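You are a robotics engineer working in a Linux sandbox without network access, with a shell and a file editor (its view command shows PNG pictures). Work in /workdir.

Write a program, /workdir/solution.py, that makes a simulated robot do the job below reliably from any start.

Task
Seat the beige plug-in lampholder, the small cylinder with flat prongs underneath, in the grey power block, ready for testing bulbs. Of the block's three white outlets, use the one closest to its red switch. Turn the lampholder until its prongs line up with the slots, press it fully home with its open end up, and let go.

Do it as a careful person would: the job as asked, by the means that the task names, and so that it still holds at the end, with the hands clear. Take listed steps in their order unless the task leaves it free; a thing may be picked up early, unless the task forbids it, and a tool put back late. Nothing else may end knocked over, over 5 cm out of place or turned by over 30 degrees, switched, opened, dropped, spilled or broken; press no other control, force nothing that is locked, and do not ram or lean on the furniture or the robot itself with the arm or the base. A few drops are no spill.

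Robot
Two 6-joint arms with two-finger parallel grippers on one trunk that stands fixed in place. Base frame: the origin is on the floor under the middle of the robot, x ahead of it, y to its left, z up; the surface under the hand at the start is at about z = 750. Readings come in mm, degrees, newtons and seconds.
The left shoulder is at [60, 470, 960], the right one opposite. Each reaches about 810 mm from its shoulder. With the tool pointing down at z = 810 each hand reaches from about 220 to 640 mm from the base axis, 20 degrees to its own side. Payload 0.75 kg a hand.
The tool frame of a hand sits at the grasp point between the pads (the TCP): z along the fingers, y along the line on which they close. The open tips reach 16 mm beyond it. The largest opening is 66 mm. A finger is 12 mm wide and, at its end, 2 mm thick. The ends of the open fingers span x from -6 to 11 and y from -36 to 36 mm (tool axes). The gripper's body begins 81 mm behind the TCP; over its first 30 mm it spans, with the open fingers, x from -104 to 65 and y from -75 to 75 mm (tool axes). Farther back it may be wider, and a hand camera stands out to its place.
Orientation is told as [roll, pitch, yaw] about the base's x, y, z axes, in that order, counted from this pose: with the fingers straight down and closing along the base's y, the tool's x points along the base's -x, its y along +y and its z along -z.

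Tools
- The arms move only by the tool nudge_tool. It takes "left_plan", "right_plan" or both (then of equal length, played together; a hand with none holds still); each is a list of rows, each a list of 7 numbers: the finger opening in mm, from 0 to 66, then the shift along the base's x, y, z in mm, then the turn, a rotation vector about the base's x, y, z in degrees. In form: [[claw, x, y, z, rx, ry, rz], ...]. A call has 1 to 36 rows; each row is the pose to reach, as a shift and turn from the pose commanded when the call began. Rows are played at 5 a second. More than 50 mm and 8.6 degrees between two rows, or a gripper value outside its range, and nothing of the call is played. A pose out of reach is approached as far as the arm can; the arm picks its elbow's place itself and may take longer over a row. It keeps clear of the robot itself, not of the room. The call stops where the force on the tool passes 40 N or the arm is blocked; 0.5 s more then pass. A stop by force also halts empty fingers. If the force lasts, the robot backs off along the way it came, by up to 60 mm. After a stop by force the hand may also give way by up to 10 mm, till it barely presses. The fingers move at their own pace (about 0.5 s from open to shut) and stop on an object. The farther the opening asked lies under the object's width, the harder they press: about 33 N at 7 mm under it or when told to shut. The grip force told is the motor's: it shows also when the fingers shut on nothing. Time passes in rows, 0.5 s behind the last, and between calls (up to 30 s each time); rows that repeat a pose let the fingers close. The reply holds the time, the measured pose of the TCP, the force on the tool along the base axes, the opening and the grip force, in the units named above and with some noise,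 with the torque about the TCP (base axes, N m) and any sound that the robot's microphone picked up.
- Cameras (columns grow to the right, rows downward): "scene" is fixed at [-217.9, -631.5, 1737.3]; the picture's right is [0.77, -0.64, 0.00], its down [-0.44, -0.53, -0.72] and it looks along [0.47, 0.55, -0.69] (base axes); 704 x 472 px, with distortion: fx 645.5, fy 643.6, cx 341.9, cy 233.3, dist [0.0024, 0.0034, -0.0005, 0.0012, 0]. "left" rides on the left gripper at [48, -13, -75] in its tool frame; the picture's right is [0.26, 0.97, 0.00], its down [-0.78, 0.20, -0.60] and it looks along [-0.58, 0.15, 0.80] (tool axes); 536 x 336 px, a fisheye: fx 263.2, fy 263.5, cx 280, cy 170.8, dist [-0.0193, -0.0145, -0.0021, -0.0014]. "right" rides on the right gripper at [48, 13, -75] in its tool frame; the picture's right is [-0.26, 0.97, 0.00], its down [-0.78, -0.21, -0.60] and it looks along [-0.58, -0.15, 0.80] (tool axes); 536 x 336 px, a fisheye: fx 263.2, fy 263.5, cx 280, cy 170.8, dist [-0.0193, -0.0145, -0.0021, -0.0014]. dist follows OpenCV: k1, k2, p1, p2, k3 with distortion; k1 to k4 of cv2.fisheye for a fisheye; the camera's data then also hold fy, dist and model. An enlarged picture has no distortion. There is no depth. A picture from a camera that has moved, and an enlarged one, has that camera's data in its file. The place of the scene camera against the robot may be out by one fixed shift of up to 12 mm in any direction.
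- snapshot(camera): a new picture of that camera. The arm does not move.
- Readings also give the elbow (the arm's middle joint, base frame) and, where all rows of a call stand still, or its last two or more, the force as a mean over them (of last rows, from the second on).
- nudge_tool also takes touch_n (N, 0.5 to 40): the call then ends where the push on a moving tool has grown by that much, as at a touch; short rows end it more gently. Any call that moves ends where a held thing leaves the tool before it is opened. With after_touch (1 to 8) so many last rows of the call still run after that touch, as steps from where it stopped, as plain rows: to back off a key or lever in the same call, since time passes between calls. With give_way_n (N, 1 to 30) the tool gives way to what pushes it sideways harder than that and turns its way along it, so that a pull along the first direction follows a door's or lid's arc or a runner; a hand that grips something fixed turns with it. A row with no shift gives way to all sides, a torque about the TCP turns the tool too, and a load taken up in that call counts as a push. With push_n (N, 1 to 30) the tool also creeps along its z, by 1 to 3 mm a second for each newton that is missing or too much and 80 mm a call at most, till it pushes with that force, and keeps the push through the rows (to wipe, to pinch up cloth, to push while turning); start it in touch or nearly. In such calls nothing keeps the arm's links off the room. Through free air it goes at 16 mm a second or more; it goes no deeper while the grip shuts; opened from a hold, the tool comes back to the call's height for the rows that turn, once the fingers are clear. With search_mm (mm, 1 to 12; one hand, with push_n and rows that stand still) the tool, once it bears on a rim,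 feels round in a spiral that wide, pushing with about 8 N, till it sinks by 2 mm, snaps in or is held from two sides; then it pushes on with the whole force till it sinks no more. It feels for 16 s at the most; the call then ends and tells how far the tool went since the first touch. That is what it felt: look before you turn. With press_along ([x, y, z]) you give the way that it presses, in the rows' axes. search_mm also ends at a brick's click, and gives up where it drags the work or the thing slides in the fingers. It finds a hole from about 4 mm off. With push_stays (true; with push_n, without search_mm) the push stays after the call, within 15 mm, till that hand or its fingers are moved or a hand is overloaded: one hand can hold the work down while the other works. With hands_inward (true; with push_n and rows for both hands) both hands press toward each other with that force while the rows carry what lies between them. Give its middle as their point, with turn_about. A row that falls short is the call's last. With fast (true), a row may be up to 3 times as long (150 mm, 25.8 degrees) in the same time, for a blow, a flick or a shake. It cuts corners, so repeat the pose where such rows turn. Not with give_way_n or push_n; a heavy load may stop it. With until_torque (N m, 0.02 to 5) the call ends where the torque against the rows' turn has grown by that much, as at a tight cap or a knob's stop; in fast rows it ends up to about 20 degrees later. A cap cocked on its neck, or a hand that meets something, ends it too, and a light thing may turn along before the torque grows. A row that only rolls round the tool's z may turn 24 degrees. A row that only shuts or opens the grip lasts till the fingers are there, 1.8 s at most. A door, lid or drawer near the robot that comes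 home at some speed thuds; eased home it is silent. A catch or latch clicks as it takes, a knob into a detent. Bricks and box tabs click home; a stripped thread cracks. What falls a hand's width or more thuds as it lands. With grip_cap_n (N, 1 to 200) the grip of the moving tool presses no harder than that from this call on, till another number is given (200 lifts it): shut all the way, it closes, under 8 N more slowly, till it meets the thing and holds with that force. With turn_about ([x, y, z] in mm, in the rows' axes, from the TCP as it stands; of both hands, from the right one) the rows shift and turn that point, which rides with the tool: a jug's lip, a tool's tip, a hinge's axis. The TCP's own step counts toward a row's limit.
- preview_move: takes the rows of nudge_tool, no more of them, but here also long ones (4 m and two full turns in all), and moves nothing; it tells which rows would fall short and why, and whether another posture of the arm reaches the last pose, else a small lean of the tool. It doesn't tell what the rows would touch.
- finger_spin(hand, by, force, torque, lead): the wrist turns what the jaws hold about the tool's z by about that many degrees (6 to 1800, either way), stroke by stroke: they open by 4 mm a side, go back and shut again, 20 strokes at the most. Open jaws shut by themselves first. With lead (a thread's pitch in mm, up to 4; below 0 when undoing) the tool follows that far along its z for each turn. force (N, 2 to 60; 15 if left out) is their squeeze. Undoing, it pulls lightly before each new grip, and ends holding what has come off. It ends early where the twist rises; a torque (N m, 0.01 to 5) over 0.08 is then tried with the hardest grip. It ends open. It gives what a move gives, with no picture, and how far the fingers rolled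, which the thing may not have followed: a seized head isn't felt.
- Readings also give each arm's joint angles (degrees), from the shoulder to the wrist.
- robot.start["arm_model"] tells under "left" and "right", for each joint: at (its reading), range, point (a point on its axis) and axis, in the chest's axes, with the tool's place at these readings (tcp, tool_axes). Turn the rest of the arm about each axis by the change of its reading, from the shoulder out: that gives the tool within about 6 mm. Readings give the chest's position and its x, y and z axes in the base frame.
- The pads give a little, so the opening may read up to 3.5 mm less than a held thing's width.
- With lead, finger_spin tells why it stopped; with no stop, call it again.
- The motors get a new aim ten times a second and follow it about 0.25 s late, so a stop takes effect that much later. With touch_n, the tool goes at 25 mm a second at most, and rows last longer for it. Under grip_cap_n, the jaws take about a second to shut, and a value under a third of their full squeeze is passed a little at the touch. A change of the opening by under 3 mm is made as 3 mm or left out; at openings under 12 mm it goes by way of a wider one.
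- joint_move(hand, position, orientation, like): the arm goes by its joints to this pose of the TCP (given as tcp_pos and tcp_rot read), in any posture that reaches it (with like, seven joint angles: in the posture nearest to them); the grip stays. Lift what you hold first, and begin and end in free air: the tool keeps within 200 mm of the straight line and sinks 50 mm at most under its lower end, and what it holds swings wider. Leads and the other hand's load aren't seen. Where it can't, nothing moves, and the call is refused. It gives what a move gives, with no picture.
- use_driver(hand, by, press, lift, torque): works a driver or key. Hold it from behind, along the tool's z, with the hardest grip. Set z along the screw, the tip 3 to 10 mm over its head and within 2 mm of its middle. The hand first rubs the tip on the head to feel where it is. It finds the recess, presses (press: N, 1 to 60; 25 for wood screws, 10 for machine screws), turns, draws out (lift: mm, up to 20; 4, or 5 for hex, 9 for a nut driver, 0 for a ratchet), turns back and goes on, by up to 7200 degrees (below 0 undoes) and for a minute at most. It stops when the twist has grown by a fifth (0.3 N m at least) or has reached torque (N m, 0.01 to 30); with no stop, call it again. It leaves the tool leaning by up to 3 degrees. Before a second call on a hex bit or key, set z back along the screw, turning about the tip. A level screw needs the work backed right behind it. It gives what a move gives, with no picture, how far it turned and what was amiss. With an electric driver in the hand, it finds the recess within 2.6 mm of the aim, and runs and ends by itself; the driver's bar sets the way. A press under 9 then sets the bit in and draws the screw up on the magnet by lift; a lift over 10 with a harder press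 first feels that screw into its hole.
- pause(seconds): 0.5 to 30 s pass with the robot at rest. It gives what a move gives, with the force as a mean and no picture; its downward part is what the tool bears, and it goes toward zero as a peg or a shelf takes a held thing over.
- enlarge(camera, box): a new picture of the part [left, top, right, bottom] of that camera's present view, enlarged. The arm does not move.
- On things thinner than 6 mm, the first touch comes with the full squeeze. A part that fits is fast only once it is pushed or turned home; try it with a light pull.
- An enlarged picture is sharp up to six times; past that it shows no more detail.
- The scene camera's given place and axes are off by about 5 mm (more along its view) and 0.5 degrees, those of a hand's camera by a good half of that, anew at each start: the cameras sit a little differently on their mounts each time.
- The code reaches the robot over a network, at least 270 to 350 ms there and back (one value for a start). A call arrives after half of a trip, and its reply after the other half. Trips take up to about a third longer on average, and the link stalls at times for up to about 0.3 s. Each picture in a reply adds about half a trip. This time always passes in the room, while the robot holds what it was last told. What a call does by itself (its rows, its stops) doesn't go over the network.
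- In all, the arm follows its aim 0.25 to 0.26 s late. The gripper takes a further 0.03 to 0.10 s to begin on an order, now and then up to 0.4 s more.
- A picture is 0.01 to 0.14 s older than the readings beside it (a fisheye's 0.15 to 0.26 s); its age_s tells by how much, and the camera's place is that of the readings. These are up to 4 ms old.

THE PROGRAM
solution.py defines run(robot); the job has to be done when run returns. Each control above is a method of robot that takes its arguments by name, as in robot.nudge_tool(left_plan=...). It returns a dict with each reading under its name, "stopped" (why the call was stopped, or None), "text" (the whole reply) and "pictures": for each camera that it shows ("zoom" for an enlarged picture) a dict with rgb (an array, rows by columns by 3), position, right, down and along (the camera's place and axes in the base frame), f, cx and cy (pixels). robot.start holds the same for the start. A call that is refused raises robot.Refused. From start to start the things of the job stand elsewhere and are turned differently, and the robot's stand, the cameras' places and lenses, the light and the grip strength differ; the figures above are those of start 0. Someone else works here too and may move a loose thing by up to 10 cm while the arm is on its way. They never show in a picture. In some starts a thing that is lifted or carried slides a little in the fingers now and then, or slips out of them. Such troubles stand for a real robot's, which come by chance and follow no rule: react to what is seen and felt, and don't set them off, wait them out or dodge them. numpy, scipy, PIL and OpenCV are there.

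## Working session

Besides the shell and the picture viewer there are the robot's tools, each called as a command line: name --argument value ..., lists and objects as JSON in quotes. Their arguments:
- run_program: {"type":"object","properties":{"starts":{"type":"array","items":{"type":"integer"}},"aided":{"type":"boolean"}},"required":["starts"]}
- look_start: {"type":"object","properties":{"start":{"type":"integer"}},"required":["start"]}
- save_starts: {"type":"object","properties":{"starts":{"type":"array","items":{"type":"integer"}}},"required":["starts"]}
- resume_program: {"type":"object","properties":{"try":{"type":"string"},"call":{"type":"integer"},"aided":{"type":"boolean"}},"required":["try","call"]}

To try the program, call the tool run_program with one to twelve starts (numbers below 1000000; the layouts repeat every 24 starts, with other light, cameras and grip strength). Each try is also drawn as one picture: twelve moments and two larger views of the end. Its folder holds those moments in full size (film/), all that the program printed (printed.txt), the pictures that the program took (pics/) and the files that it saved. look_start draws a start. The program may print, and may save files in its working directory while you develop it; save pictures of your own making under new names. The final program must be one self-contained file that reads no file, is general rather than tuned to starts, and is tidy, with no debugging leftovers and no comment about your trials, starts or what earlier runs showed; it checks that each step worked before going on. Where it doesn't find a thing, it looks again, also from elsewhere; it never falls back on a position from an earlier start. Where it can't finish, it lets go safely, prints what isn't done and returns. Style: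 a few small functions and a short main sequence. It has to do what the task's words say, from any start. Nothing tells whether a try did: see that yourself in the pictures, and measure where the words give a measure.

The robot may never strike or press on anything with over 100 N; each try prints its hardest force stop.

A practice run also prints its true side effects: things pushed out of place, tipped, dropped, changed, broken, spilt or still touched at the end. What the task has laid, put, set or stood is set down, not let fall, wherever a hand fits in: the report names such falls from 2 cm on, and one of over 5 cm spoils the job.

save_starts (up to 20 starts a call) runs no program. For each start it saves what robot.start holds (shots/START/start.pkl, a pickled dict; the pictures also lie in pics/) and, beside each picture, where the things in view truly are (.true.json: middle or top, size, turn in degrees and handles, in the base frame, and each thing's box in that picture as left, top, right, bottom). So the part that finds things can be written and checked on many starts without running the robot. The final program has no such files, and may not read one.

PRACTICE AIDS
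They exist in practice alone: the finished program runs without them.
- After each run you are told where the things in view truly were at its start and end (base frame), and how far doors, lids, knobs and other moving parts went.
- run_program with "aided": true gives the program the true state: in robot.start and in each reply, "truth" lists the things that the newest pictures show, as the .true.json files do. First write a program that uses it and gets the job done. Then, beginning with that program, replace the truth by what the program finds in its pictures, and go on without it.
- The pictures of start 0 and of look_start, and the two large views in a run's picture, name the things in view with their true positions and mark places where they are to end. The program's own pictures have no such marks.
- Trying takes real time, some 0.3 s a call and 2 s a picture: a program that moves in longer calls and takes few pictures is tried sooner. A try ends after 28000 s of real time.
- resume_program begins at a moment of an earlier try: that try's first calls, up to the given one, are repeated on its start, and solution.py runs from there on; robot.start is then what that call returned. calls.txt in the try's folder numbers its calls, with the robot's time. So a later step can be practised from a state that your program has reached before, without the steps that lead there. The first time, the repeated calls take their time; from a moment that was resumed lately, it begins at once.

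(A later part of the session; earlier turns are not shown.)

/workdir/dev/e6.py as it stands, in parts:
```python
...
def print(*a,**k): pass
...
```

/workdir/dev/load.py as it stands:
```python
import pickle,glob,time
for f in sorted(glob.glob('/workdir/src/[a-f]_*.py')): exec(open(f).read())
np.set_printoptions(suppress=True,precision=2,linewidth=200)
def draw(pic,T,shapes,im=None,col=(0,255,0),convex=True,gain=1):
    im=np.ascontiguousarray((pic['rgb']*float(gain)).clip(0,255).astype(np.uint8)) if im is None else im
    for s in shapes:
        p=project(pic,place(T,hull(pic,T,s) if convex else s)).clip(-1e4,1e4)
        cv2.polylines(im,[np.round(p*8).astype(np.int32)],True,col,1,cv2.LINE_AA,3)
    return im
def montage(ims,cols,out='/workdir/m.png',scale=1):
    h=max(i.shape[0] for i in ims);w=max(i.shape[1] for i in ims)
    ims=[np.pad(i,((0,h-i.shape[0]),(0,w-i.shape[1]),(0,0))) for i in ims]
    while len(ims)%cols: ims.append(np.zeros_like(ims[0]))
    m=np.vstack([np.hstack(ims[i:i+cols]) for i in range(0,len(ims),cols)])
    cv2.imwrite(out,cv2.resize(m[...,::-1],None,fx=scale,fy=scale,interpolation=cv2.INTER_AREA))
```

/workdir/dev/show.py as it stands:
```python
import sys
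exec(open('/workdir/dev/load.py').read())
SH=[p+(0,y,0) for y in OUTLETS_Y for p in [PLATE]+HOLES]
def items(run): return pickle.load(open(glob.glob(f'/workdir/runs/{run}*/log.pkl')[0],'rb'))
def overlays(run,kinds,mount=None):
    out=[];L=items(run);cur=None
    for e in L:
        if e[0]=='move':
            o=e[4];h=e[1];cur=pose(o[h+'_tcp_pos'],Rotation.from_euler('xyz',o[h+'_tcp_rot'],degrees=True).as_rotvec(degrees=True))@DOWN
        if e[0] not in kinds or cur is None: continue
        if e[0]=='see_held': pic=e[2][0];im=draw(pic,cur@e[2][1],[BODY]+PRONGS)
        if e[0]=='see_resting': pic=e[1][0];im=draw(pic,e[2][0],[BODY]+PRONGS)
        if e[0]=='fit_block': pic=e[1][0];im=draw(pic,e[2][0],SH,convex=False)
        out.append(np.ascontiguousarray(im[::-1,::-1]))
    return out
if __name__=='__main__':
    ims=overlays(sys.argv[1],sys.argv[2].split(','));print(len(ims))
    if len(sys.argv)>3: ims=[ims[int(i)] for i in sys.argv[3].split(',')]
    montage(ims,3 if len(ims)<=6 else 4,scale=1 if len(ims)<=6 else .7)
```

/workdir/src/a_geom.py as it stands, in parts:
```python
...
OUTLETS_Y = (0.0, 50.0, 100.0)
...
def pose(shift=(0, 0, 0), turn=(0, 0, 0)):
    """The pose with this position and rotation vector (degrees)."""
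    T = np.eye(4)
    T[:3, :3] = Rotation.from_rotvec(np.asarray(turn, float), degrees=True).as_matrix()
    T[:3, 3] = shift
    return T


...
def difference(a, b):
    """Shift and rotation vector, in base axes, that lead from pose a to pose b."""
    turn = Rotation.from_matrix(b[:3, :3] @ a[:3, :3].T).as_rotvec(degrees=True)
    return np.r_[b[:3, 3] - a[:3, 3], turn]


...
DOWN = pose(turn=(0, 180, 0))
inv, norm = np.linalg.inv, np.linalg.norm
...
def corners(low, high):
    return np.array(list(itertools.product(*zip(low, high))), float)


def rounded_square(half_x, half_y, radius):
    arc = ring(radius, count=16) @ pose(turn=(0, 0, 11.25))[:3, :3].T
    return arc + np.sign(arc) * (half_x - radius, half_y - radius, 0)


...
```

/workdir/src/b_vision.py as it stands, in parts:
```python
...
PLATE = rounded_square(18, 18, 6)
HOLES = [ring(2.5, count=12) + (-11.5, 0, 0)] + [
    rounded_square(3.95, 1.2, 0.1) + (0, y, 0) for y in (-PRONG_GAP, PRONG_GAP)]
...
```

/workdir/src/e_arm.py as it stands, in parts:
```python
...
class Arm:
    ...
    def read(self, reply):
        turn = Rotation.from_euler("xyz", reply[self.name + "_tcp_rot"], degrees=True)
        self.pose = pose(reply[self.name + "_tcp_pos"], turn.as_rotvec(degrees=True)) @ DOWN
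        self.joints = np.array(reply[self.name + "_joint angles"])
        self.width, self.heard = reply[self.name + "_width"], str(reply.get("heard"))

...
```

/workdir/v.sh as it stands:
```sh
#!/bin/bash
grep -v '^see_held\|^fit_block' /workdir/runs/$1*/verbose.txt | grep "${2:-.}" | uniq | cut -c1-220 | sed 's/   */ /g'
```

run_program --starts '[1,2,4]' --aided true

```text
start 1: the program ran to its end; ended at 241 s after 191 calls; force stops 0; side effects: none; picture: runs/026_start1/film.png
truly, at the start (base frame, mm): plug-in lampholder middle [225.0, -52.0, 778.0], turned 27.0 degrees; right bench outlet middle [490.0, -45.0, 781.0], turned -90.0 degrees; dimmer knob middle [490.0, -213.0, 797.0], turned to 135.0 degrees (shut -135.0, open 135.0); power block switch middle [490.0, -142.0, 794.0], turned to -12.0 degrees (shut -12.0, open 12.0); reset button middle [480.0, -84.0, 792.0], slid to -0.0 (shut 0.0, open 3.0); pliers middle [433.0, -249.0, 758.0], turned 88.0 degrees; test button middle [500.0, -84.0, 792.0], slid to -0.0 (shut 0.0, open 3.0); insulating tape middle [500.0, -322.0, 759.0], turned -90.0 degrees; cross screwdriver middle [595.0, -225.0, 765.0], turned -84.0 degrees; battery cap middle [575.0, 73.0, 759.0], turned 99.0 degrees; voltage pen middle [585.0, 0.0, 759.0], turned 99.0 degrees; outlet tester middle [578.0, 159.0, 763.0], turned -107.0 degrees; chrome cover plate middle [700.0, -80.0, 760.0], turned -90.0 degrees; sponge middle [600.0, -520.0, 816.0]
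truly, at the end (base frame, mm): plug-in lampholder middle [215.0, -85.0, 768.0], turned 31.0 degrees; right bench outlet middle [490.0, -45.0, 781.0], turned -90.0 degrees; pliers middle [433.0, -249.0, 758.0], turned 88.0 degrees; dimmer knob middle [490.0, -213.0, 797.0], turned to 135.0 degrees (shut -135.0, open 135.0); insulating tape middle [500.0, -322.0, 759.0], turned -90.0 degrees; outlet tester middle [578.0, 159.0, 763.0], turned -107.0 degrees; battery cap middle [575.0, 73.0, 759.0], turned 99.0 degrees; power block switch middle [490.0, -142.0, 794.0], turned to -12.0 degrees (shut -12.0, open 12.0); reset button middle [480.0, -84.0, 792.0], slid to -0.0 (shut 0.0, open 3.0); test button middle [500.0, -84.0, 792.0], slid to -0.0 (shut 0.0, open 3.0); voltage pen middle [585.0, 0.0, 759.0], turned 99.0 degrees; cross screwdriver middle [595.0, -225.0, 765.0], turned -84.0 degrees; sponge middle [600.0, -520.0, 816.0]; fourth lampholder middle [529.0, 453.0, 767.0], turned to 0.0 degrees (shut -2.0, open 2.0); mounting crossbar middle [625.0, 459.0, 751.0], turned -111.0 degrees; extension cord middle [442.0, 538.0, 754.0]
truly, parts that move: dimmer knob turns from -135 (shut) to 135 (open) degrees: 135 at the start, 135 to 135 on the way, 135 at the end; power block switch turns from -12 (shut) to 12 (open) degrees: -12 at the start, -12 to -12 on the way, -12 at the end; reset button slides from 0 (shut) to 3 (open) mm: -0 at the start, -0 to -0 on the way, -0 at the end; test button slides from 0 (shut) to 3 (open) mm: -0 at the start, -0 to -0 on the way, -0 at the end; fourth lampholder turns from -2 (shut) to 2 (open) degrees: 0 at the start, 0 to 0 on the way, 0 at the end; voltage pen button slides from 0 (shut) to 2 (open) mm: -0 at the start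, -0 to -0 on the way, -0 at the end
Setback: no arm can reach the lampholder
Setback: the lampholder is nowhere to be seen
Setback: the lampholder is nowhere to be seen
Setback: the lampholder is nowhere to be seen
Setback: no arm can reach the lampholder
Setback: the lampholder is nowhere to be seen
Setback: the lampholder is no longer where it was
Setback: the lampholder is nowhere to be seen
Not done: the lampholder could not be put into the outlet

start 2: the program ran to its end; ended at 102 s after 64 calls; force stops 0; side effects: none; picture: runs/026_start2/film.png
truly, at the start (base frame, mm): plug-in lampholder middle [229.0, 37.0, 778.0], turned 173.0 degrees; right bench outlet middle [540.0, -95.0, 781.0], turned -90.0 degrees; reset button middle [530.0, -134.0, 792.0], slid to -0.0 (shut 0.0, open 3.0); test button middle [550.0, -134.0, 792.0], slid to -0.0 (shut 0.0, open 3.0); battery cap middle [625.0, 23.0, 759.0], turned 99.0 degrees; outlet tester middle [628.0, 109.0, 763.0], turned -107.0 degrees; power block switch middle [540.0, -192.0, 794.0], turned to -12.0 degrees (shut -12.0, open 12.0); dimmer knob middle [540.0, -263.0, 797.0], turned to 135.0 degrees (shut -135.0, open 135.0); voltage pen middle [635.0, -50.0, 759.0], turned 99.0 degrees; pliers middle [483.0, -299.0, 758.0], turned 88.0 degrees; insulating tape middle [550.0, -372.0, 759.0], turned -90.0 degrees
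truly, at the end (base frame, mm): plug-in lampholder middle [539.0, -95.0, 803.0], turned 90.0 degrees; right bench outlet middle [540.0, -95.0, 781.0], turned -90.0 degrees; reset button middle [530.0, -134.0, 792.0], slid to -0.0 (shut 0.0, open 3.0); test button middle [550.0, -134.0, 792.0], slid to -0.0 (shut 0.0, open 3.0); power block switch middle [540.0, -192.0, 794.0], turned to -12.0 degrees (shut -12.0, open 12.0); dimmer knob middle [540.0, -263.0, 797.0], turned to 135.0 degrees (shut -135.0, open 135.0); voltage pen button middle [638.0, -64.0, 770.0], slid to -0.0 (shut 0.0, open 2.0); voltage pen middle [635.0, -50.0, 759.0], turned 99.0 degrees; cross screwdriver middle [645.0, -275.0, 765.0], turned -84.0 degrees; pliers middle [483.0, -299.0, 758.0], turned 88.0 degrees; battery cap middle [625.0, 23.0, 759.0], turned 99.0 degrees; chrome cover plate middle [750.0, -130.0, 760.0], turned -90.0 degrees; insulating tape middle [550.0, -372.0, 759.0], turned -90.0 degrees; outlet tester middle [628.0, 109.0, 763.0], turned -107.0 degrees; extension cord middle [492.0, 488.0, 754.0]; fourth lampholder middle [579.0, 403.0, 767.0], turned to 0.0 degrees (shut -2.0, open 2.0)
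truly, parts that move: reset button slides from 0 (shut) to 3 (open) mm: -0 at the start, -0 to -0 on the way, -0 at the end; test button slides from 0 (shut) to 3 (open) mm: -0 at the start, -0 to -0 on the way, -0 at the end; power block switch turns from -12 (shut) to 12 (open) degrees: -12 at the start, -12 to -12 on the way, -12 at the end; dimmer knob turns from -135 (shut) to 135 (open) degrees: 135 at the start, 135 to 135 on the way, 135 at the end; fourth lampholder turns from -2 (shut) to 2 (open) degrees: 0 at the start, 0 to 0 on the way, 0 at the end; voltage pen button slides from 0 (shut) to 2 (open) mm: -0 at the start, -0 to -0 on the way, -0 at the end
The lampholder is plugged in.

start 4: the program ran to its end; ended at 185 s after 128 calls; force stops 0; side effects: none; picture: runs/026_start4/film.png
truly, at the start (base frame, mm): plug-in lampholder middle [348.0, 67.0, 778.0], turned 150.0 degrees; right bench outlet middle [490.0, -45.0, 781.0], turned -90.0 degrees; reset button middle [480.0, -84.0, 792.0], slid to -0.0 (shut 0.0, open 3.0); power block switch middle [490.0, -142.0, 794.0], turned to -12.0 degrees (shut -12.0, open 12.0); test button middle [500.0, -84.0, 792.0], slid to -0.0 (shut 0.0, open 3.0); dimmer knob middle [490.0, -213.0, 797.0], turned to 135.0 degrees (shut -135.0, open 135.0); pliers middle [433.0, -249.0, 758.0], turned 88.0 degrees; battery cap middle [575.0, 73.0, 759.0], turned 99.0 degrees; outlet tester middle [578.0, 159.0, 763.0], turned -107.0 degrees; voltage pen middle [585.0, 0.0, 759.0], turned 99.0 degrees; insulating tape middle [500.0, -322.0, 759.0], turned -90.0 degrees; cross screwdriver middle [595.0, -225.0, 765.0], turned -84.0 degrees; fourth lampholder middle [529.0, 453.0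, 767.0], turned to 0.0 degrees (shut -2.0, open 2.0)
truly, at the end (base frame, mm): plug-in lampholder middle [489.0, -44.0, 803.0], turned -92.0 degrees; right bench outlet middle [490.0, -45.0, 781.0], turned -90.0 degrees; reset button middle [480.0, -84.0, 792.0], slid to -0.0 (shut 0.0, open 3.0); test button middle [500.0, -84.0, 792.0], slid to -0.0 (shut 0.0, open 3.0); power block switch middle [490.0, -142.0, 794.0], turned to -12.0 degrees (shut -12.0, open 12.0); voltage pen button middle [588.0, -14.0, 770.0], slid to -0.0 (shut 0.0, open 2.0); voltage pen middle [585.0, 0.0, 759.0], turned 99.0 degrees; dimmer knob middle [490.0, -213.0, 797.0], turned to 135.0 degrees (shut -135.0, open 135.0); pliers middle [433.0, -249.0, 758.0], turned 88.0 degrees; outlet tester middle [578.0, 159.0, 763.0], turned -107.0 degrees; cross screwdriver middle [595.0, -225.0, 765.0], turned -84.0 degrees; insulating tape middle [500.0, -322.0, 759.0], turned -90.0 degrees; chrome cover plate middle [700.0, -80.0, 760.0], turned -90.0 degrees; sponge middle [600.0, -520.0, 816.0]; parts dish middle [840.0, 45.0, 771.0], turned -90.0 degrees
truly, parts that move: reset button slides from 0 (shut) to 3 (open) mm: -0 at the start, -0 to -0 on the way, -0 at the end; power block switch turns from -12 (shut) to 12 (open) degrees: -12 at the start, -12 to -12 on the way, -12 at the end; test button slides from 0 (shut) to 3 (open) mm: -0 at the start, -0 to -0 on the way, -0 at the end; dimmer knob turns from -135 (shut) to 135 (open) degrees: 135 at the start, 135 to 135 on the way, 135 at the end; fourth lampholder turns from -2 (shut) to 2 (open) degrees: 0 at the start, 0 to 0 on the way, 0 at the end; voltage pen button slides from 0 (shut) to 2 (open) mm: -0 at the start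, -0 to -0 on the way, -0 at the end
Setback: the lampholder is no longer where it was
Setback: it found no way there; nothing moved
Setback: it found no way there; nothing moved
The lampholder is plugged in.
```

```bash
cd /workdir && ./v.sh 026_start2 | tail -42; echo; ./v.sh 026_start4 | tail -24
```

```text
 34 nudge r 50.5 step [ 0. 0. 0. 46.9 0. 0. 0. ] -> [233.3, 43.6, 915.6] [3.0, -49.5, 148.2] F [-3.0, -2.4, -8.6] w 33.1 
 35 joint r 52.5 step None -> [469.3, -157.2, 894.3] [2.4, -45.0, 65.9] F [13.3, 7.3, -5.3] w 33.1 
 36 nudge r 54.2 step [ 0. 2.9 -1.2 -42.2 0.3 -0.5 -0.6] -> [474.1, -157.1, 871.5] [0.7, -47.0, 66.4] F [3.5, 1.8, 5.0] w 33.1 
 37 nudge r 55.5 step [ 0. -0.8 0.1 -1.3 -0.1 0. 0. ] -> [474.1, -158.4, 869.2] [0.3, -46.9, 66.5] F [3.4, 0.9, 4.7] w 33.1 
 40 nudge r 58.8 step [ 0. 2. 3.6 54.2 1.3 -2.3 0.7] -> [472.5, -159.0, 899.5] [0.2, -46.8, 66.7] F [-0.9, -0.6, -10.1] w 33.1 
 43 nudge r 63.0 step [ 0. 63.7 50.8 -66.4 -0.7 0.8 -3.1] -> [536.5, -108.1, 850.2] [-0.6, -47.1, 64.5] F [-14.0, -9.3, 3.7] w 33.1 
REL tips [ -5.5 -18.1 12.2] rot [ 0.7 -0.4 -0.4] lag [ 0.1 -0.3 -0.8 0.3 -0.2 -0.1] ([533.0, -109.0, 828.0], 87.0, 4)
carry_to_outlet [[549. -88.9 794. ] z[ -1. -0. 100.] yaw84]
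 45 nudge r 65.2 step [ 0. 9.4 7. -1.6 -0.1 6.8 0.6] -> [544.9, -99.0, 847.8] [7.8, -43.7, 59.0] F [-17.6, -9.7, 2.9] w 33.1 
REL tips [-1.6 -7.4 8.3] rot [-0.1 6. -0.6] lag [-0.2 -0.4 -0.9 0.3 0.1 -0.2] ([540.0, -100.0, 825.0], 87.0, 5)
 47 nudge r 67.3 step [ 0. -0.7 2.5 -4.9 0.2 0.3 0.6] -> [544.7, -97.6, 842.2] [8.0, -43.9, 59.3] F [-16.9, -8.1, 3.5] w 33.1 
REL tips [-2.4 -5.6 2.6] rot [-0.3 5.6 -2.3] lag [-0.1 -0.4 -1.2 -0.2 0.5 0.5] ([540.0, -99.0, 820.0], 88.0, 5)
 49 nudge r 74.7 step [ 0. -3.6 2.6 -18.8 -0.5 1.3 2.2] -> [548.4, -91.3, 835.5] [9.3, -44.2, 60.5] F [14.9, 7.2, 5.3] w 33.1 
REL tips [ 0.3 0.2 -4.1] rot [-1.4 5.8 -2.4] lag [ 0.1 -0.3 0.7 -0.4 -0.3 -0.1] ([543.0, -93.0, 813.0], 90.0, 7)
DEPTH [ 0.3 0.2 -4.1] rot [-1.4 5.8 -2.4] ([543.0, -93.0, 813.0], 90.0, 7)
slide_in [[547.1 -90.6 795.1] z[ 2. -0. 100.] yaw87]
DEPTH [ 0.5 1.8 -4.2] rot [ 0.2 5.7 -0.8] ([543.0, -93.0, 813.0], 90.0, 7)
 51 nudge r 77.5 step [ 0. -4.8 -0.1 -3. -0.3 -5.3 0.7] -> [543.8, -91.3, 831.5] [2.8, -46.2, 65.7] F [16.2, 8.0, 6.4] w 33.1 
DEPTH [-0.2 1.5 -8.1] rot [ 0.2 0.7 -0.2] ([540.0, -93.0, 809.0], 90.0, 5)
 52 nudge r 79.5 step [ 0. -6.1 -5. -24.5 -1.4 1.4 0.4] -> [543.1, -92.3, 829.7] [1.8, -46.6, 66.5] F [8.3, 2.9, 16.5] w 33.1 
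DEPTH [-0.2 0.6 -9.9] rot [ 0.3 -0.1 -0.1] ([539.0, -94.0, 808.0], 90.0, 3)
insert [[547.1 -90.6 795.1] z[ 2. -0. 100.] yaw87]
DEPTH [-0.2 0.6 -9.9] rot [ 0.3 -0.1 -0.1] ([539.0, -94.0, 808.0], 90.0, 3)
 53 nudge r 81.6 step [ 0. -0.4 0.1 -8.9 -0.5 0.1 0.4] -> [543.1, -92.0, 829.3] [1.1, -46.6, 67.4] F [-3.5, -4.8, 23.4] w 33.1 
DEPTH [ 0.1 0.8 -10.2] rot [ 0.1 -0.6 0.2] ([539.0, -94.0, 808.0], 90.0, 3)
 54 nudge r 83.7 step [ 0. -3.6 -3. -8.1 -0.6 0.8 0.4] -> [542.8, -92.5, 827.7] [0.9, -46.3, 67.8] F [-9.1, -3.2, 25.0] w 33.1 
DEPTH [ -0.1 0. -11.9] rot [-0.2 -0.6 0.5] ([539.0, -94.0, 807.0], 90.0, 3)
 55 nudge r 85.8 step [ 0. -1.9 -1.8 -6. -0.6 0.3 -0. ] -> [543.2, -92.8, 827.0] [1.1, -46.3, 67.5] F [-1.6, -1.8, 26.4] w 33.1 
DEPTH [ 0.2 -0.2 -12.6] rot [-0.1 -0.5 0.3] ([539.0, -94.0, 807.0], 90.0, 3)
 56 nudge r 87.8 step [ 0. -4. -0.1 -6. -0.5 0.6 0.3] -> [542.5, -93.1, 824.5] [0.7, -46.2, 67.8] F [0.0, -0.8, 26.7] w 33.1 
DEPTH [ -0.2 -0.7 -15.1] rot [-0.3 -0.7 0.3] ([539.0, -94.0, 804.0], 90.0, 2)
 57 nudge r 89.9 step [ 0. -3.9 -2.3 -5.9 -0.4 0.9 0.5] -> [542.0, -93.9, 823.0] [0.5, -45.7, 68.1] F [5.7, 4.4, 29.2] w 33.1 HEARD snap
DEPTH [ -0.7 -1.9 -16.6] rot [-0.8 -0.7 0.5] ([539.0, -95.0, 803.0], 90.0, 2)
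 58 nudge r 91.9 step [ 0. 5.9 3.1 11.9 1. -1. -0.5] -> [542.1, -94.1, 823.0] [0.9, -45.8, 67.8] F [-1.8, -0.4, 22.0] w 33.1 
press_home None
 59 nudge r 94.2 step [ 0. 17.8 9.1 46.1 3.2 -4.2 -1.2] -> [542.3, -93.7, 823.1] [1.3, -46.0, 67.5] F [-2.9, -3.8, 7.7] w 33.3 
 60 nudge r 96.1 step [49. 0. 0. 0. 0. 0. 0.] -> [542.0, -94.5, 821.6] [1.1, -45.8, 67.8] F [-1.8, -1.3, 4.3] w 49.4 
 61 nudge r 97.9 step [ 49. -8.6 -24.9 53.7 0.8 -1.2 0.2] -> [532.2, -118.0, 856.2] [1.4, -45.5, 67.8] F [16.8, 9.0, -6.7] w 49.4 
see_gap [[547. -89.8 795.9] z[ 3. -0. 100.] yaw86] 0.94
finish None
 63 nudge r 100.5 step [ 49. -7.4 -20.1 46. 0. 0. 0. ] -> [527.2, -137.5, 904.6] [1.1, -45.8, 68.1] F [16.3, 8.4, -7.0] w 49.4 
 64 nudge r 101.8 step [66. 0. 0. 10.4 0. 0. 0. ] -> [524.0, -139.2, 909.3] [2.2, -45.0, 67.2] F [-2.8, 0.0, -8.8] w 66.0 

DEPTH [-0.6 -3.3 -9. ] rot [-0.1 -0.1 0. ] ([491.0, -46.0, 809.0], -92.0, 4)
 116 nudge l 163.3 step [ 0. 2.6 12.1 -27.3 1.5 1.6 1.3] -> [471.3, -55.3, 830.0] [2.3, -50.6, -23.5] F [-3.9, -0.7, 15.3] w 33.2 
DEPTH [ -1.1 -3.2 -10.2] rot [-0.7 -0.1 0.1] ([491.0, -45.0, 808.0], -92.0, 3)
insert [[480.5 -57.3 795.3] z[ -5. -1. 100.] yaw87]
DEPTH [ -1.1 -3.2 -10.2] rot [-0.7 -0.1 0.1] ([491.0, -45.0, 808.0], -92.0, 3)
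 117 nudge l 165.3 step [ 0. -1.3 7.3 -16.3 1.6 1. 0.2] -> [471.2, -55.3, 829.2] [2.0, -50.6, -23.4] F [6.3, -19.4, 20.9] w 33.2 
DEPTH [ -1.3 -3.4 -11. ] rot [-0.9 -0. -0. ] ([491.0, -45.0, 807.0], -92.0, 3)
 118 nudge l 167.3 step [ 0. 1.8 2. -3.5 0.2 0.3 0.8] -> [471.0, -55.2, 828.9] [2.2, -50.4, -23.7] F [-8.2, 6.6, 22.9] w 33.2 
DEPTH [ -1.6 -3.2 -11.3] rot [-0.7 0.1 -0.2] ([491.0, -45.0, 807.0], -92.0, 3)
 119 nudge l 169.3 step [ 0. -0.8 3.7 -7.1 0.1 0.7 0.8] -> [471.1, -54.8, 828.8] [1.0, -50.4, -21.9] F [-1.4, -4.3, 25.1] w 33.2 
DEPTH [ -1.7 -3.2 -11.4] rot [-1.4 0.4 0.7] ([491.0, -45.0, 807.0], -91.0, 3)
 120 nudge l 171.3 step [ 0. -2.3 5.4 -10. 1.3 0.7 -0.2] -> [470.6, -54.7, 828.3] [1.3, -50.3, -22.3] F [1.6, -14.8, 27.7] w 33.2 
DEPTH [ -2.2 -3. -11.9] rot [-1.2 0.4 0.6] ([491.0, -45.0, 807.0], -91.0, 2)
 121 nudge l 173.3 step [ 0. 0.4 1.7 -4.1 0.2 0.3 0.4] -> [468.9, -54.0, 824.3] [1.6, -49.8, -22.8] F [-7.8, 2.9, 29.2] w 33.2 HEARD snap
DEPTH [ -4.5 -2.2 -15.8] rot [-0.8 0.8 0.3] ([489.0, -44.0, 803.0], -92.0, 2)
 122 nudge l 175.4 step [ 0. 1.9 -7. 14. -1. -1.2 -0.6] -> [469.0, -54.3, 824.3] [2.0, -49.8, -23.2] F [-5.1, 1.5, 26.0] w 33.2 
press_home None
 123 nudge l 177.6 step [ 0. -2.6 -29.8 55.1 -5.1 -3.4 -2.6] -> [469.2, -54.5, 824.4] [2.2, -49.8, -23.3] F [-3.4, 5.8, 6.2] w 33.2 
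 124 nudge l 179.2 step [49. 0. 0. 0. 0. 0. 0.] -> [469.0, -54.1, 822.7] [1.9, -49.7, -22.8] F [-6.6, 9.9, 5.2] w 49.3 
 125 nudge l 181.2 step [ 49. -25.9 7.7 56.5 -1.7 -0.9 0.4] -> [443.6, -45.3, 857.1] [1.9, -49.8, -22.8] F [11.9, -18.0, -8.7] w 49.3 
see_gap [[479.3 -60.5 796.2] z[ -4. -1. 100.] yaw87] -0.13
finish None
 127 nudge l 183.6 step [ 49. -21.5 8. 44.4 0. 0. 0. ] -> [422.7, -40.2, 904.7] [1.8, -50.1, -22.7] F [10.3, -18.9, -5.8] w 49.3 
 128 nudge l 184.9 step [66. 0. 0. 10.3 0. 0. 0. ] -> [421.8, -37.9, 908.5] [2.8, -49.5, -23.4] F [0.1, 2.8, -8.7] w 66.1 
```

```bash
cd /workdir && grep -h '^see_held\|^fit_block\|^choose\|^see_resting' runs/026_start2/verbose.txt | sed 's/   */ /g' | cut -c1-170; python3 dev/show.py 026_start2 see_held,fit_block
```

```text
fit_block [[ 540. -109. 784.4] z[ -1. 1. 100.] yaw87] 566 truth ([229.0, 37.0, 778.0], 173.0, 0)
fit_block [[559.9 38.9 781.3] z[ -9. 3. 100.] yaw-106] 266 truth ([229.0, 37.0, 778.0], 173.0, 0)
fit_block [[545.2 -9.2 783.3] z[ -2. 1. 100.] yaw-93] 518 truth ([229.0, 37.0, 778.0], 173.0, 0)
fit_block [[ 525.8 -108.6 784.2] z[ -5. 1. 100.] yaw91] 213 truth ([229.0, 37.0, 778.0], 173.0, 0)
fit_block [[532.6 58.4 821.2] z[ 3. 0. 100.] yaw-150] 156 truth ([229.0, 37.0, 778.0], 173.0, 0)
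see_resting [[238.6 36.1 768.2] z[ 2. -1. 100.] yaw87] 0.88 0.00 truth ([229.0, 37.0, 778.0], 173.0, 0)
choose_grasp left [[242. 38.2 794.5] z[-67. -43. -60.] yaw-58] False take 20.16 seat -75.94
see_resting [[227.6 43.6 774.3] z[ 3. -0. 100.] yaw170] 0.83 22.09 truth ([229.0, 37.0, 778.0], 173.0, 0)
see_resting [[226.4 43. 773.9] z[ 3. -0. 100.] yaw171] 0.83 68.30 truth ([229.0, 37.0, 778.0], 173.0, 0)
see_resting [[226.9 42.1 772.7] z[ 4. 0. 100.] yaw171] 0.86 67.83 truth ([229.0, 37.0, 778.0], 173.0, 0)
choose_grasp right [[230.4 40.1 794.5] z[-64. 36. -68.] yaw-119] True take 10.08 seat 17.04
see_resting [[228.2 41.9 779.4] z[ 4. 1. 100.] yaw167] 0.77 28.28 truth ([229.0, 37.0, 778.0], 173.0, 0)
see_resting [[226.1 43.1 778.7] z[ 4. 0. 100.] yaw169] 0.82 54.86 truth ([229.0, 37.0, 778.0], 173.0, 0)
see_resting [[226.2 42.2 777.1] z[ 4. 1. 100.] yaw168] 0.81 63.62 truth ([229.0, 37.0, 778.0], 173.0, 0)
see_resting [[225.8 41.7 776.2] z[ 5. 1. 100.] yaw169] 0.82 59.29 truth ([229.0, 37.0, 778.0], 173.0, 0)
see_resting [[225.3 41.3 775.4] z[ 5. 1. 100.] yaw169] 0.81 52.29 truth ([229.0, 37.0, 778.0], 173.0, 0)
see_held pic [[17.5 -1.8 21.3] z[-73. 1. -69.] yaw152] truth ([232.0, 40.0, 844.0], 173.0, 1)
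see_held pic [[18.1 -3.4 21. ] z[-73. 0. -68.] yaw153] truth ([470.0, -160.0, 846.0], 89.0, 3)
fit_block [[567.4 -87.1 783.6] z[ -4. 4. 100.] yaw82] 37 truth ([470.0, -161.0, 846.0], 89.0, 3)
fit_block [[553.6 -89.2 794.2] z[ 5. -6. 100.] yaw93] 30 truth ([470.0, -161.0, 846.0], 89.0, 3)
fit_block [[554.1 -88.4 794.3] z[ 3. -7. 100.] yaw87] 29 truth ([470.0, -161.0, 846.0], 89.0, 3)
fit_block [[556.5 -84.6 778.6] z[10. 3. 99.] yaw92] 26 truth ([470.0, -161.0, 846.0], 89.0, 3)
fit_block [[567.6 -87.4 769.4] z[ 2. 8. 100.] yaw84] 68 truth ([470.0, -161.0, 846.0], 89.0, 3)
see_held pic [[17.2 -3.8 21. ] z[-73. 1. -69.] yaw152] truth ([469.0, -161.0, 877.0], 90.0, 3)
fit_block [[548.8 -90.4 796.1] z[ 3. -5. 100.] yaw87] 101 truth ([470.0, -161.0, 878.0], 90.0, 3)
fit_block [[547.2 -91.9 797.7] z[ 5. -7. 100.] yaw90] 98 truth ([470.0, -161.0, 878.0], 90.0, 3)
fit_block [[551.1 -87.9 793.4] z[ -2. -1. 100.] yaw84] 103 truth ([470.0, -161.0, 878.0], 90.0, 3)
fit_block [[577.7 -76.4 769.1] z[ -1. 6. 100.] yaw81] 65 truth ([470.0, -161.0, 878.0], 90.0, 3)
fit_block [[538.7 -82.4 789.1] z[ 3. -0. 100.] yaw86] 61 truth ([470.0, -161.0, 878.0], 90.0, 3)
see_held pic [[17.9 -3.3 21.3] z[-72. 1. -70.] yaw153] truth ([533.0, -109.0, 828.0], 87.0, 4)
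fit_block [[549. -88.9 794. ] z[ -1. -0. 100.] yaw84] 116 truth ([533.0, -109.0, 828.0], 87.0, 4)
see_held pic [[18. -3.6 22.5] z[-72. 1. -69.] yaw153] truth ([540.0, -100.0, 825.0], 87.0, 5)
fit_block [[547.4 -89.7 794.2] z[ -1. 0. 100.] yaw85] 116 truth ([540.0, -100.0, 825.0], 87.0, 5)
see_held pic [[17.9 -3.4 21.8] z[-73. 1. -69.] yaw154] truth ([540.0, -99.0, 820.0], 88.0, 5)
fit_block [[547.3 -90.3 794.9] z[ 1. 0. 100.] yaw86] 138 truth ([540.0, -99.0, 820.0], 88.0, 5)
see_held pic [[18.6 -3.6 20.8] z[-74. 1. -67.] yaw155] truth ([543.0, -93.0, 813.0], 90.0, 7)
fit_block [[547.1 -90.6 795.1] z[ 2. -0. 100.] yaw87] 150 truth ([543.0, -93.0, 813.0], 90.0, 7)
fit_block [[547. -89.8 795.9] z[ 3. -0. 100.] yaw86] 113 truth ([539.0, -95.0, 803.0], 90.0, 2)
27
```

```bash
cd /workdir && python3 dev/show.py 026_start2 see_held,fit_block 5,12,15,18,19,26
```

```text
27
```

View /workdir/m.png

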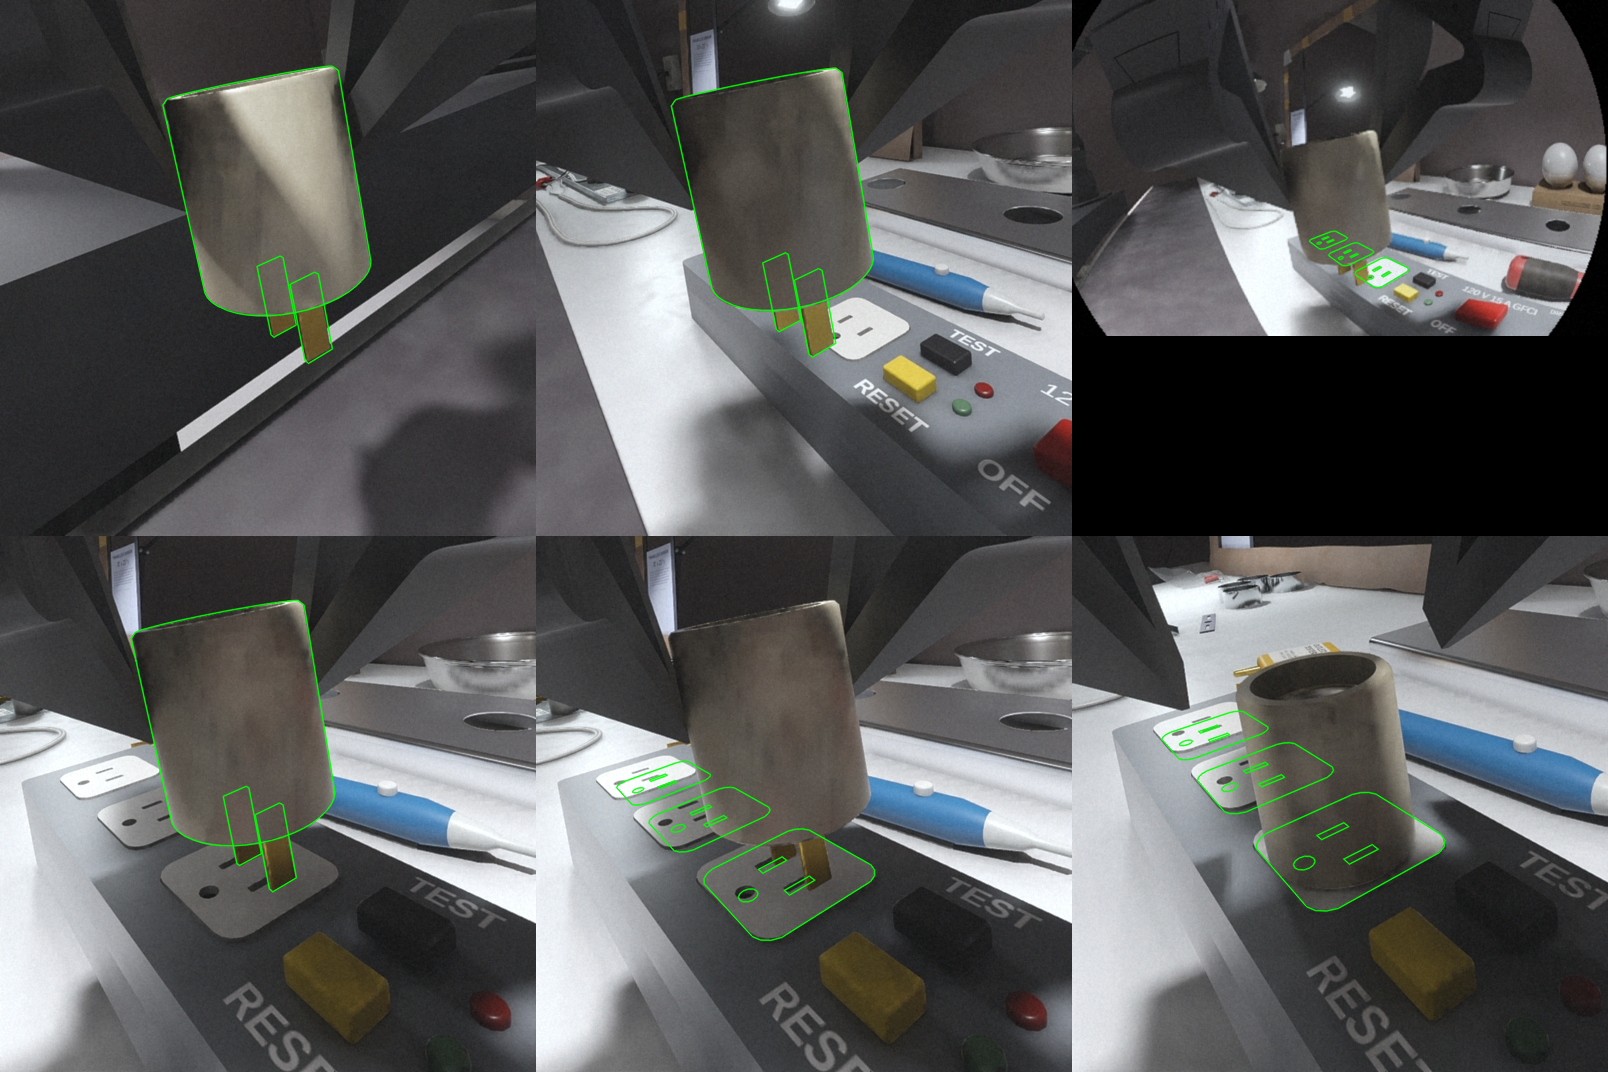

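```bash
cd /workdir && cat > dev/blockset.py <<'E'
exec(open('/workdir/dev/load.py').read())
import os
S=[]
for d in sorted(glob.glob('/workdir/runs/0[1-9]*')):
    if not os.path.exists(d+'/log.pkl') or int(d.split('/')[-1][:3])<15: continue
    try: L=pickle.load(open(d+'/log.pkl','rb'))
    except Exception as e: continue
    cur=None;last=None
    for e in L:
        if e[0]=='move':
            o=e[4];h=e[1];cur=pose(o[h+'_tcp_pos'],Rotation.from_euler('xyz',o[h+'_tcp_rot'],degrees=True).as_rotvec(degrees=True))@DOWN
        if e[0]=='see_held' and cur is not None: last=(e[2][0],cur@e[2][1],e[1][-1])
        if e[0]=='fit_block' and last is not None and e[1][0]['rgb'].shape==last[0]['rgb'].shape and (e[1][0]['rgb']==last[0]['rgb']).all():
            S.append(dict(run=d.split('/')[-1],pic=last[0],lamp=last[1],cast=last[2],start=e[1][1],out=e[2][0],n=e[2][1],truth=e[3]))
pickle.dump(S,open('/workdir/dev/blockset.pkl','wb'))
for i,s in enumerate(S):
    r=difference(pose(),inv(s['out'])@s['lamp'])[3:];z=(inv(s['out'])@s['lamp'])[:3,2]
    print(i,s['run'],s['n'],np.degrees(np.arccos(z[2])).round(1),s['truth'],np.shape(s['cast']))
E
python3 dev/blockset.py
```

```text
0 015_start7 146 0.8 ([537.0, -69.0, 833.0], 90.0, 1) (4, 4)
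1 015_start7 188 3.1 ([539.0, -48.0, 826.0], 91.0, 2) (4, 4)
2 015_start7 195 2.2 ([541.0, -45.0, 824.0], 94.0, 1) (4, 4)
3 015_start7 202 2.8 ([540.0, -39.0, 819.0], 93.0, 3) (4, 4)
4 016_start19 198 1.3 ([484.0, -116.0, 831.0], 90.0, 0) (4, 4)
5 016_start7 186 0.2 ([536.0, -68.0, 831.0], 90.0, 1) (4, 4)
6 017_start7 183 0.1 ([540.0, -52.0, 823.0], 91.0, 2) (4, 4)
7 017_start7 151 0.8 ([540.0, -49.0, 821.0], 93.0, 2) (4, 4)
8 017_start7 178 0.3 ([540.0, -47.0, 821.0], 92.0, 1) (4, 4)
9 017_start7 163 0.2 ([540.0, -47.0, 819.0], 92.0, 1) (4, 4)
10 017_start7 155 0.7 ([540.0, -48.0, 819.0], 92.0, 2) (4, 4)
11 017_start7 158 0.7 ([541.0, -47.0, 819.0], 92.0, 2) (4, 4)
12 017_start7 153 1.0 ([541.0, -47.0, 819.0], 92.0, 2) (4, 4)
13 017_start7 150 2.2 ([540.0, -48.0, 819.0], 93.0, 2) (4, 4)
14 017_start7 135 3.4 ([539.0, -49.0, 819.0], 94.0, 3) (4, 4)
15 017_start7 99 4.6 ([538.0, -50.0, 819.0], 96.0, 5) (4, 4)
16 017_start7 136 4.0 ([539.0, -51.0, 819.0], 94.0, 3) (4, 4)
17 017_start7 141 4.2 ([541.0, -51.0, 819.0], 93.0, 4) (4, 4)
18 017_start7 150 4.5 ([542.0, -50.0, 819.0], 92.0, 4) (4, 4)
19 017_start7 151 4.6 ([542.0, -50.0, 819.0], 92.0, 4) (4, 4)
20 017_start7 166 5.2 ([542.0, -49.0, 819.0], 92.0, 5) (4, 4)
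21 018_start7 244 6.1 ([539.0, -58.0, 826.0], 91.0, 6) (4, 4)
22 018_start7 169 5.7 ([539.0, -53.0, 820.0], 91.0, 6) (4, 4)
23 018_start7 167 6.0 ([539.0, -50.0, 819.0], 91.0, 6) (4, 4)
24 018_start7 176 5.9 ([540.0, -49.0, 819.0], 91.0, 6) (4, 4)
25 018_start7 178 6.0 ([539.0, -47.0, 819.0], 91.0, 6) (4, 4)
26 018_start7 176 6.0 ([539.0, -46.0, 819.0], 91.0, 6) (4, 4)
27 018_start7 173 6.1 ([539.0, -45.0, 818.0], 91.0, 6) (4, 4)
28 018_start7 171 6.0 ([539.0, -44.0, 818.0], 91.0, 6) (4, 4)
29 018_start7 173 5.7 ([539.0, -44.0, 818.0], 91.0, 6) (4, 4)
30 018_start7 174 5.8 ([539.0, -44.0, 818.0], 91.0, 6) (4, 4)
31 018_start7 181 5.9 ([539.0, -44.0, 818.0], 91.0, 6) (4, 4)
32 018_start7 184 6.2 ([539.0, -44.0, 818.0], 91.0, 6) (4, 4)
33 018_start7 178 6.3 ([539.0, -44.0, 818.0], 91.0, 6) (4, 4)
34 018_start7 141 6.5 ([537.0, -44.0, 816.0], 91.0, 6) (4, 4)
35 018_start7 141 6.6 ([536.0, -44.0, 816.0], 92.0, 7) (4, 4)
36 018_start7 141 6.7 ([537.0, -44.0, 815.0], 92.0, 7) (4, 4)
37 019_start7 246 6.1 ([539.0, -57.0, 826.0], 91.0, 6) (4, 4)
38 019_start7 157 5.6 ([539.0, -53.0, 819.0], 91.0, 6) (4, 4)
39 020_start7 245 6.1 None (4, 4)
40 020_start7 149 5.6 None (4, 4)
41 020_start7 139 6.4 None (4, 4)
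42 020_start7 139 0.6 None (4, 4)
43 020_start7 140 0.5 None (4, 4)
44 020_start7 126 0.4 None (4, 4)
45 021_start19 229 5.9 ([492.0, -103.0, 828.0], 91.0, 6) (4, 4)
46 021_start19 154 6.4 ([490.0, -101.0, 824.0], 92.0, 7) (4, 4)
47 021_start19 146 5.7 ([492.0, -95.0, 815.0], 93.0, 6) (4, 4)
48 021_start19 117 1.9 ([490.0, -95.0, 811.0], 95.0, 1) (4, 4)
49 021_start19 85 2.1 ([490.0, -95.0, 808.0], 96.0, 0) (4, 4)
50 021_start19 87 0.9 ([491.0, -94.0, 807.0], 94.0, 3) (4, 4)
51 021_start19 84 1.2 ([490.0, -95.0, 805.0], 94.0, 0) (4, 4)
52 021_start19 59 1.1 ([490.0, -95.0, 803.0], 93.0, 1) (4, 4)
53 021_start19 63 1.4 ([490.0, -95.0, 802.0], 92.0, 0) (4, 4)
54 022_start2 274 1.2 ([535.0, -116.0, 833.0], 92.0, 0) (3,)
55 022_start2 309 6.1 ([541.0, -105.0, 829.0], 91.0, 6) (3,)
56 022_start2 264 6.0 ([540.0, -99.0, 824.0], 92.0, 6) (3,)
57 022_start2 270 6.1 ([543.0, -94.0, 813.0], 91.0, 7) (3,)
58 026_start2 116 0.8 ([533.0, -109.0, 828.0], 87.0, 4) (3,)
59 026_start2 116 6.0 ([540.0, -100.0, 825.0], 87.0, 5) (3,)
60 026_start2 138 5.6 ([540.0, -99.0, 820.0], 88.0, 5) (3,)
61 026_start2 150 5.9 ([543.0, -93.0, 813.0], 90.0, 7) (3,)
62 026_start4 276 0.7 ([469.0, -43.0, 831.0], -87.0, 0) (3,)
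63 026_start4 284 6.5 ([490.0, -40.0, 828.0], -89.0, 7) (3,)
64 026_start4 260 6.7 ([490.0, -40.0, 821.0], -88.0, 7) (3,)
65 026_start4 184 5.4 ([494.0, -46.0, 813.0], -92.0, 9) (3,)
```

```bash
cd /workdir && python3 - <<'E'
import json,glob
t=json.load(open(glob.glob(f'shots/0/pics/*scene.true.json')[0]))
t=t if isinstance(t,list) else t.get('things',t)
for x in t:
    if any(k in x['name'] for k in ('button','switch','knob','outlet','block')): print({k:v for k,v in x.items() if k!='box'})
E
cat > dev/blk1.py <<'E'
exec(open('/workdir/dev/load.py').read())
S=pickle.load(open('/workdir/dev/blockset.pkl','rb'))
SH=[p+(0,y,0) for y in OUTLETS_Y for p in [PLATE]+HOLES]
ims=[]
for i in (21,45,54,62,63,64):
    s=S[i];im=draw(s['pic'],s['out'],SH,convex=False,gain=1.3)
    draw(s['pic'],s['out'],[corners((-15,-46,0),(-5,-32,4.5)),corners((5,-46,0),(15,-32,4.5))],im,(255,0,0))
    draw(s['pic'],s['out'],[rounded_square(30,170,1)+(0,-40,-.6)],im,(0,0,255),convex=False)
    ims.append(np.ascontiguousarray(im[::-1,::-1]))
montage(ims,3)
E
python3 dev/blk1.py
```

```text
{'name': 'right bench outlet', 'centre': [490.0, -95.0, 781.0], 'size': [36.0, 36.0, 18.0], 'yaw': -90.0, 'tilt': 0, 'foot_top_z': [772.0, 790.0]}
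{'name': 'dimmer knob', 'centre': [490.0, -263.0, 797.0], 'handles': [[490.0, -263.0, 798.0]], 'moves': 'turns', 'axis': [0.0, 0.0, -1.0], 'pivot': [490.0, -263.0, 790.0], 'now': 135.0, 'shut_open': [-135.0, 135.0]}
{'name': 'power block switch', 'centre': [490.0, -192.0, 794.0], 'handles': [[490.0, -202.0, 800.0], [490.0, -180.0, 796.0]], 'moves': 'turns', 'axis': [1.0, 0.0, 0.0], 'pivot': [490.0, -192.0, 792.0], 'now': -12.0, 'shut_open': [-12.0, 12.0]}
{'name': 'reset button', 'centre': [480.0, -134.0, 792.0], 'handles': [[480.0, -134.0, 795.0]], 'moves': 'slides', 'axis': [0.0, 0.0, -1.0], 'now': -0.0, 'shut_open': [0.0, 3.0]}
{'name': 'test button', 'centre': [500.0, -134.0, 792.0], 'handles': [[500.0, -134.0, 795.0]], 'moves': 'slides', 'axis': [0.0, 0.0, -1.0], 'now': -0.0, 'shut_open': [0.0, 3.0]}
{'name': 'outlet tester', 'centre': [578.0, 109.0, 763.0], 'size': [32.0, 27.0, 72.0], 'yaw': -107.0, 'tilt': 90, 'foot_top_z': [750.0, 777.0]}
```

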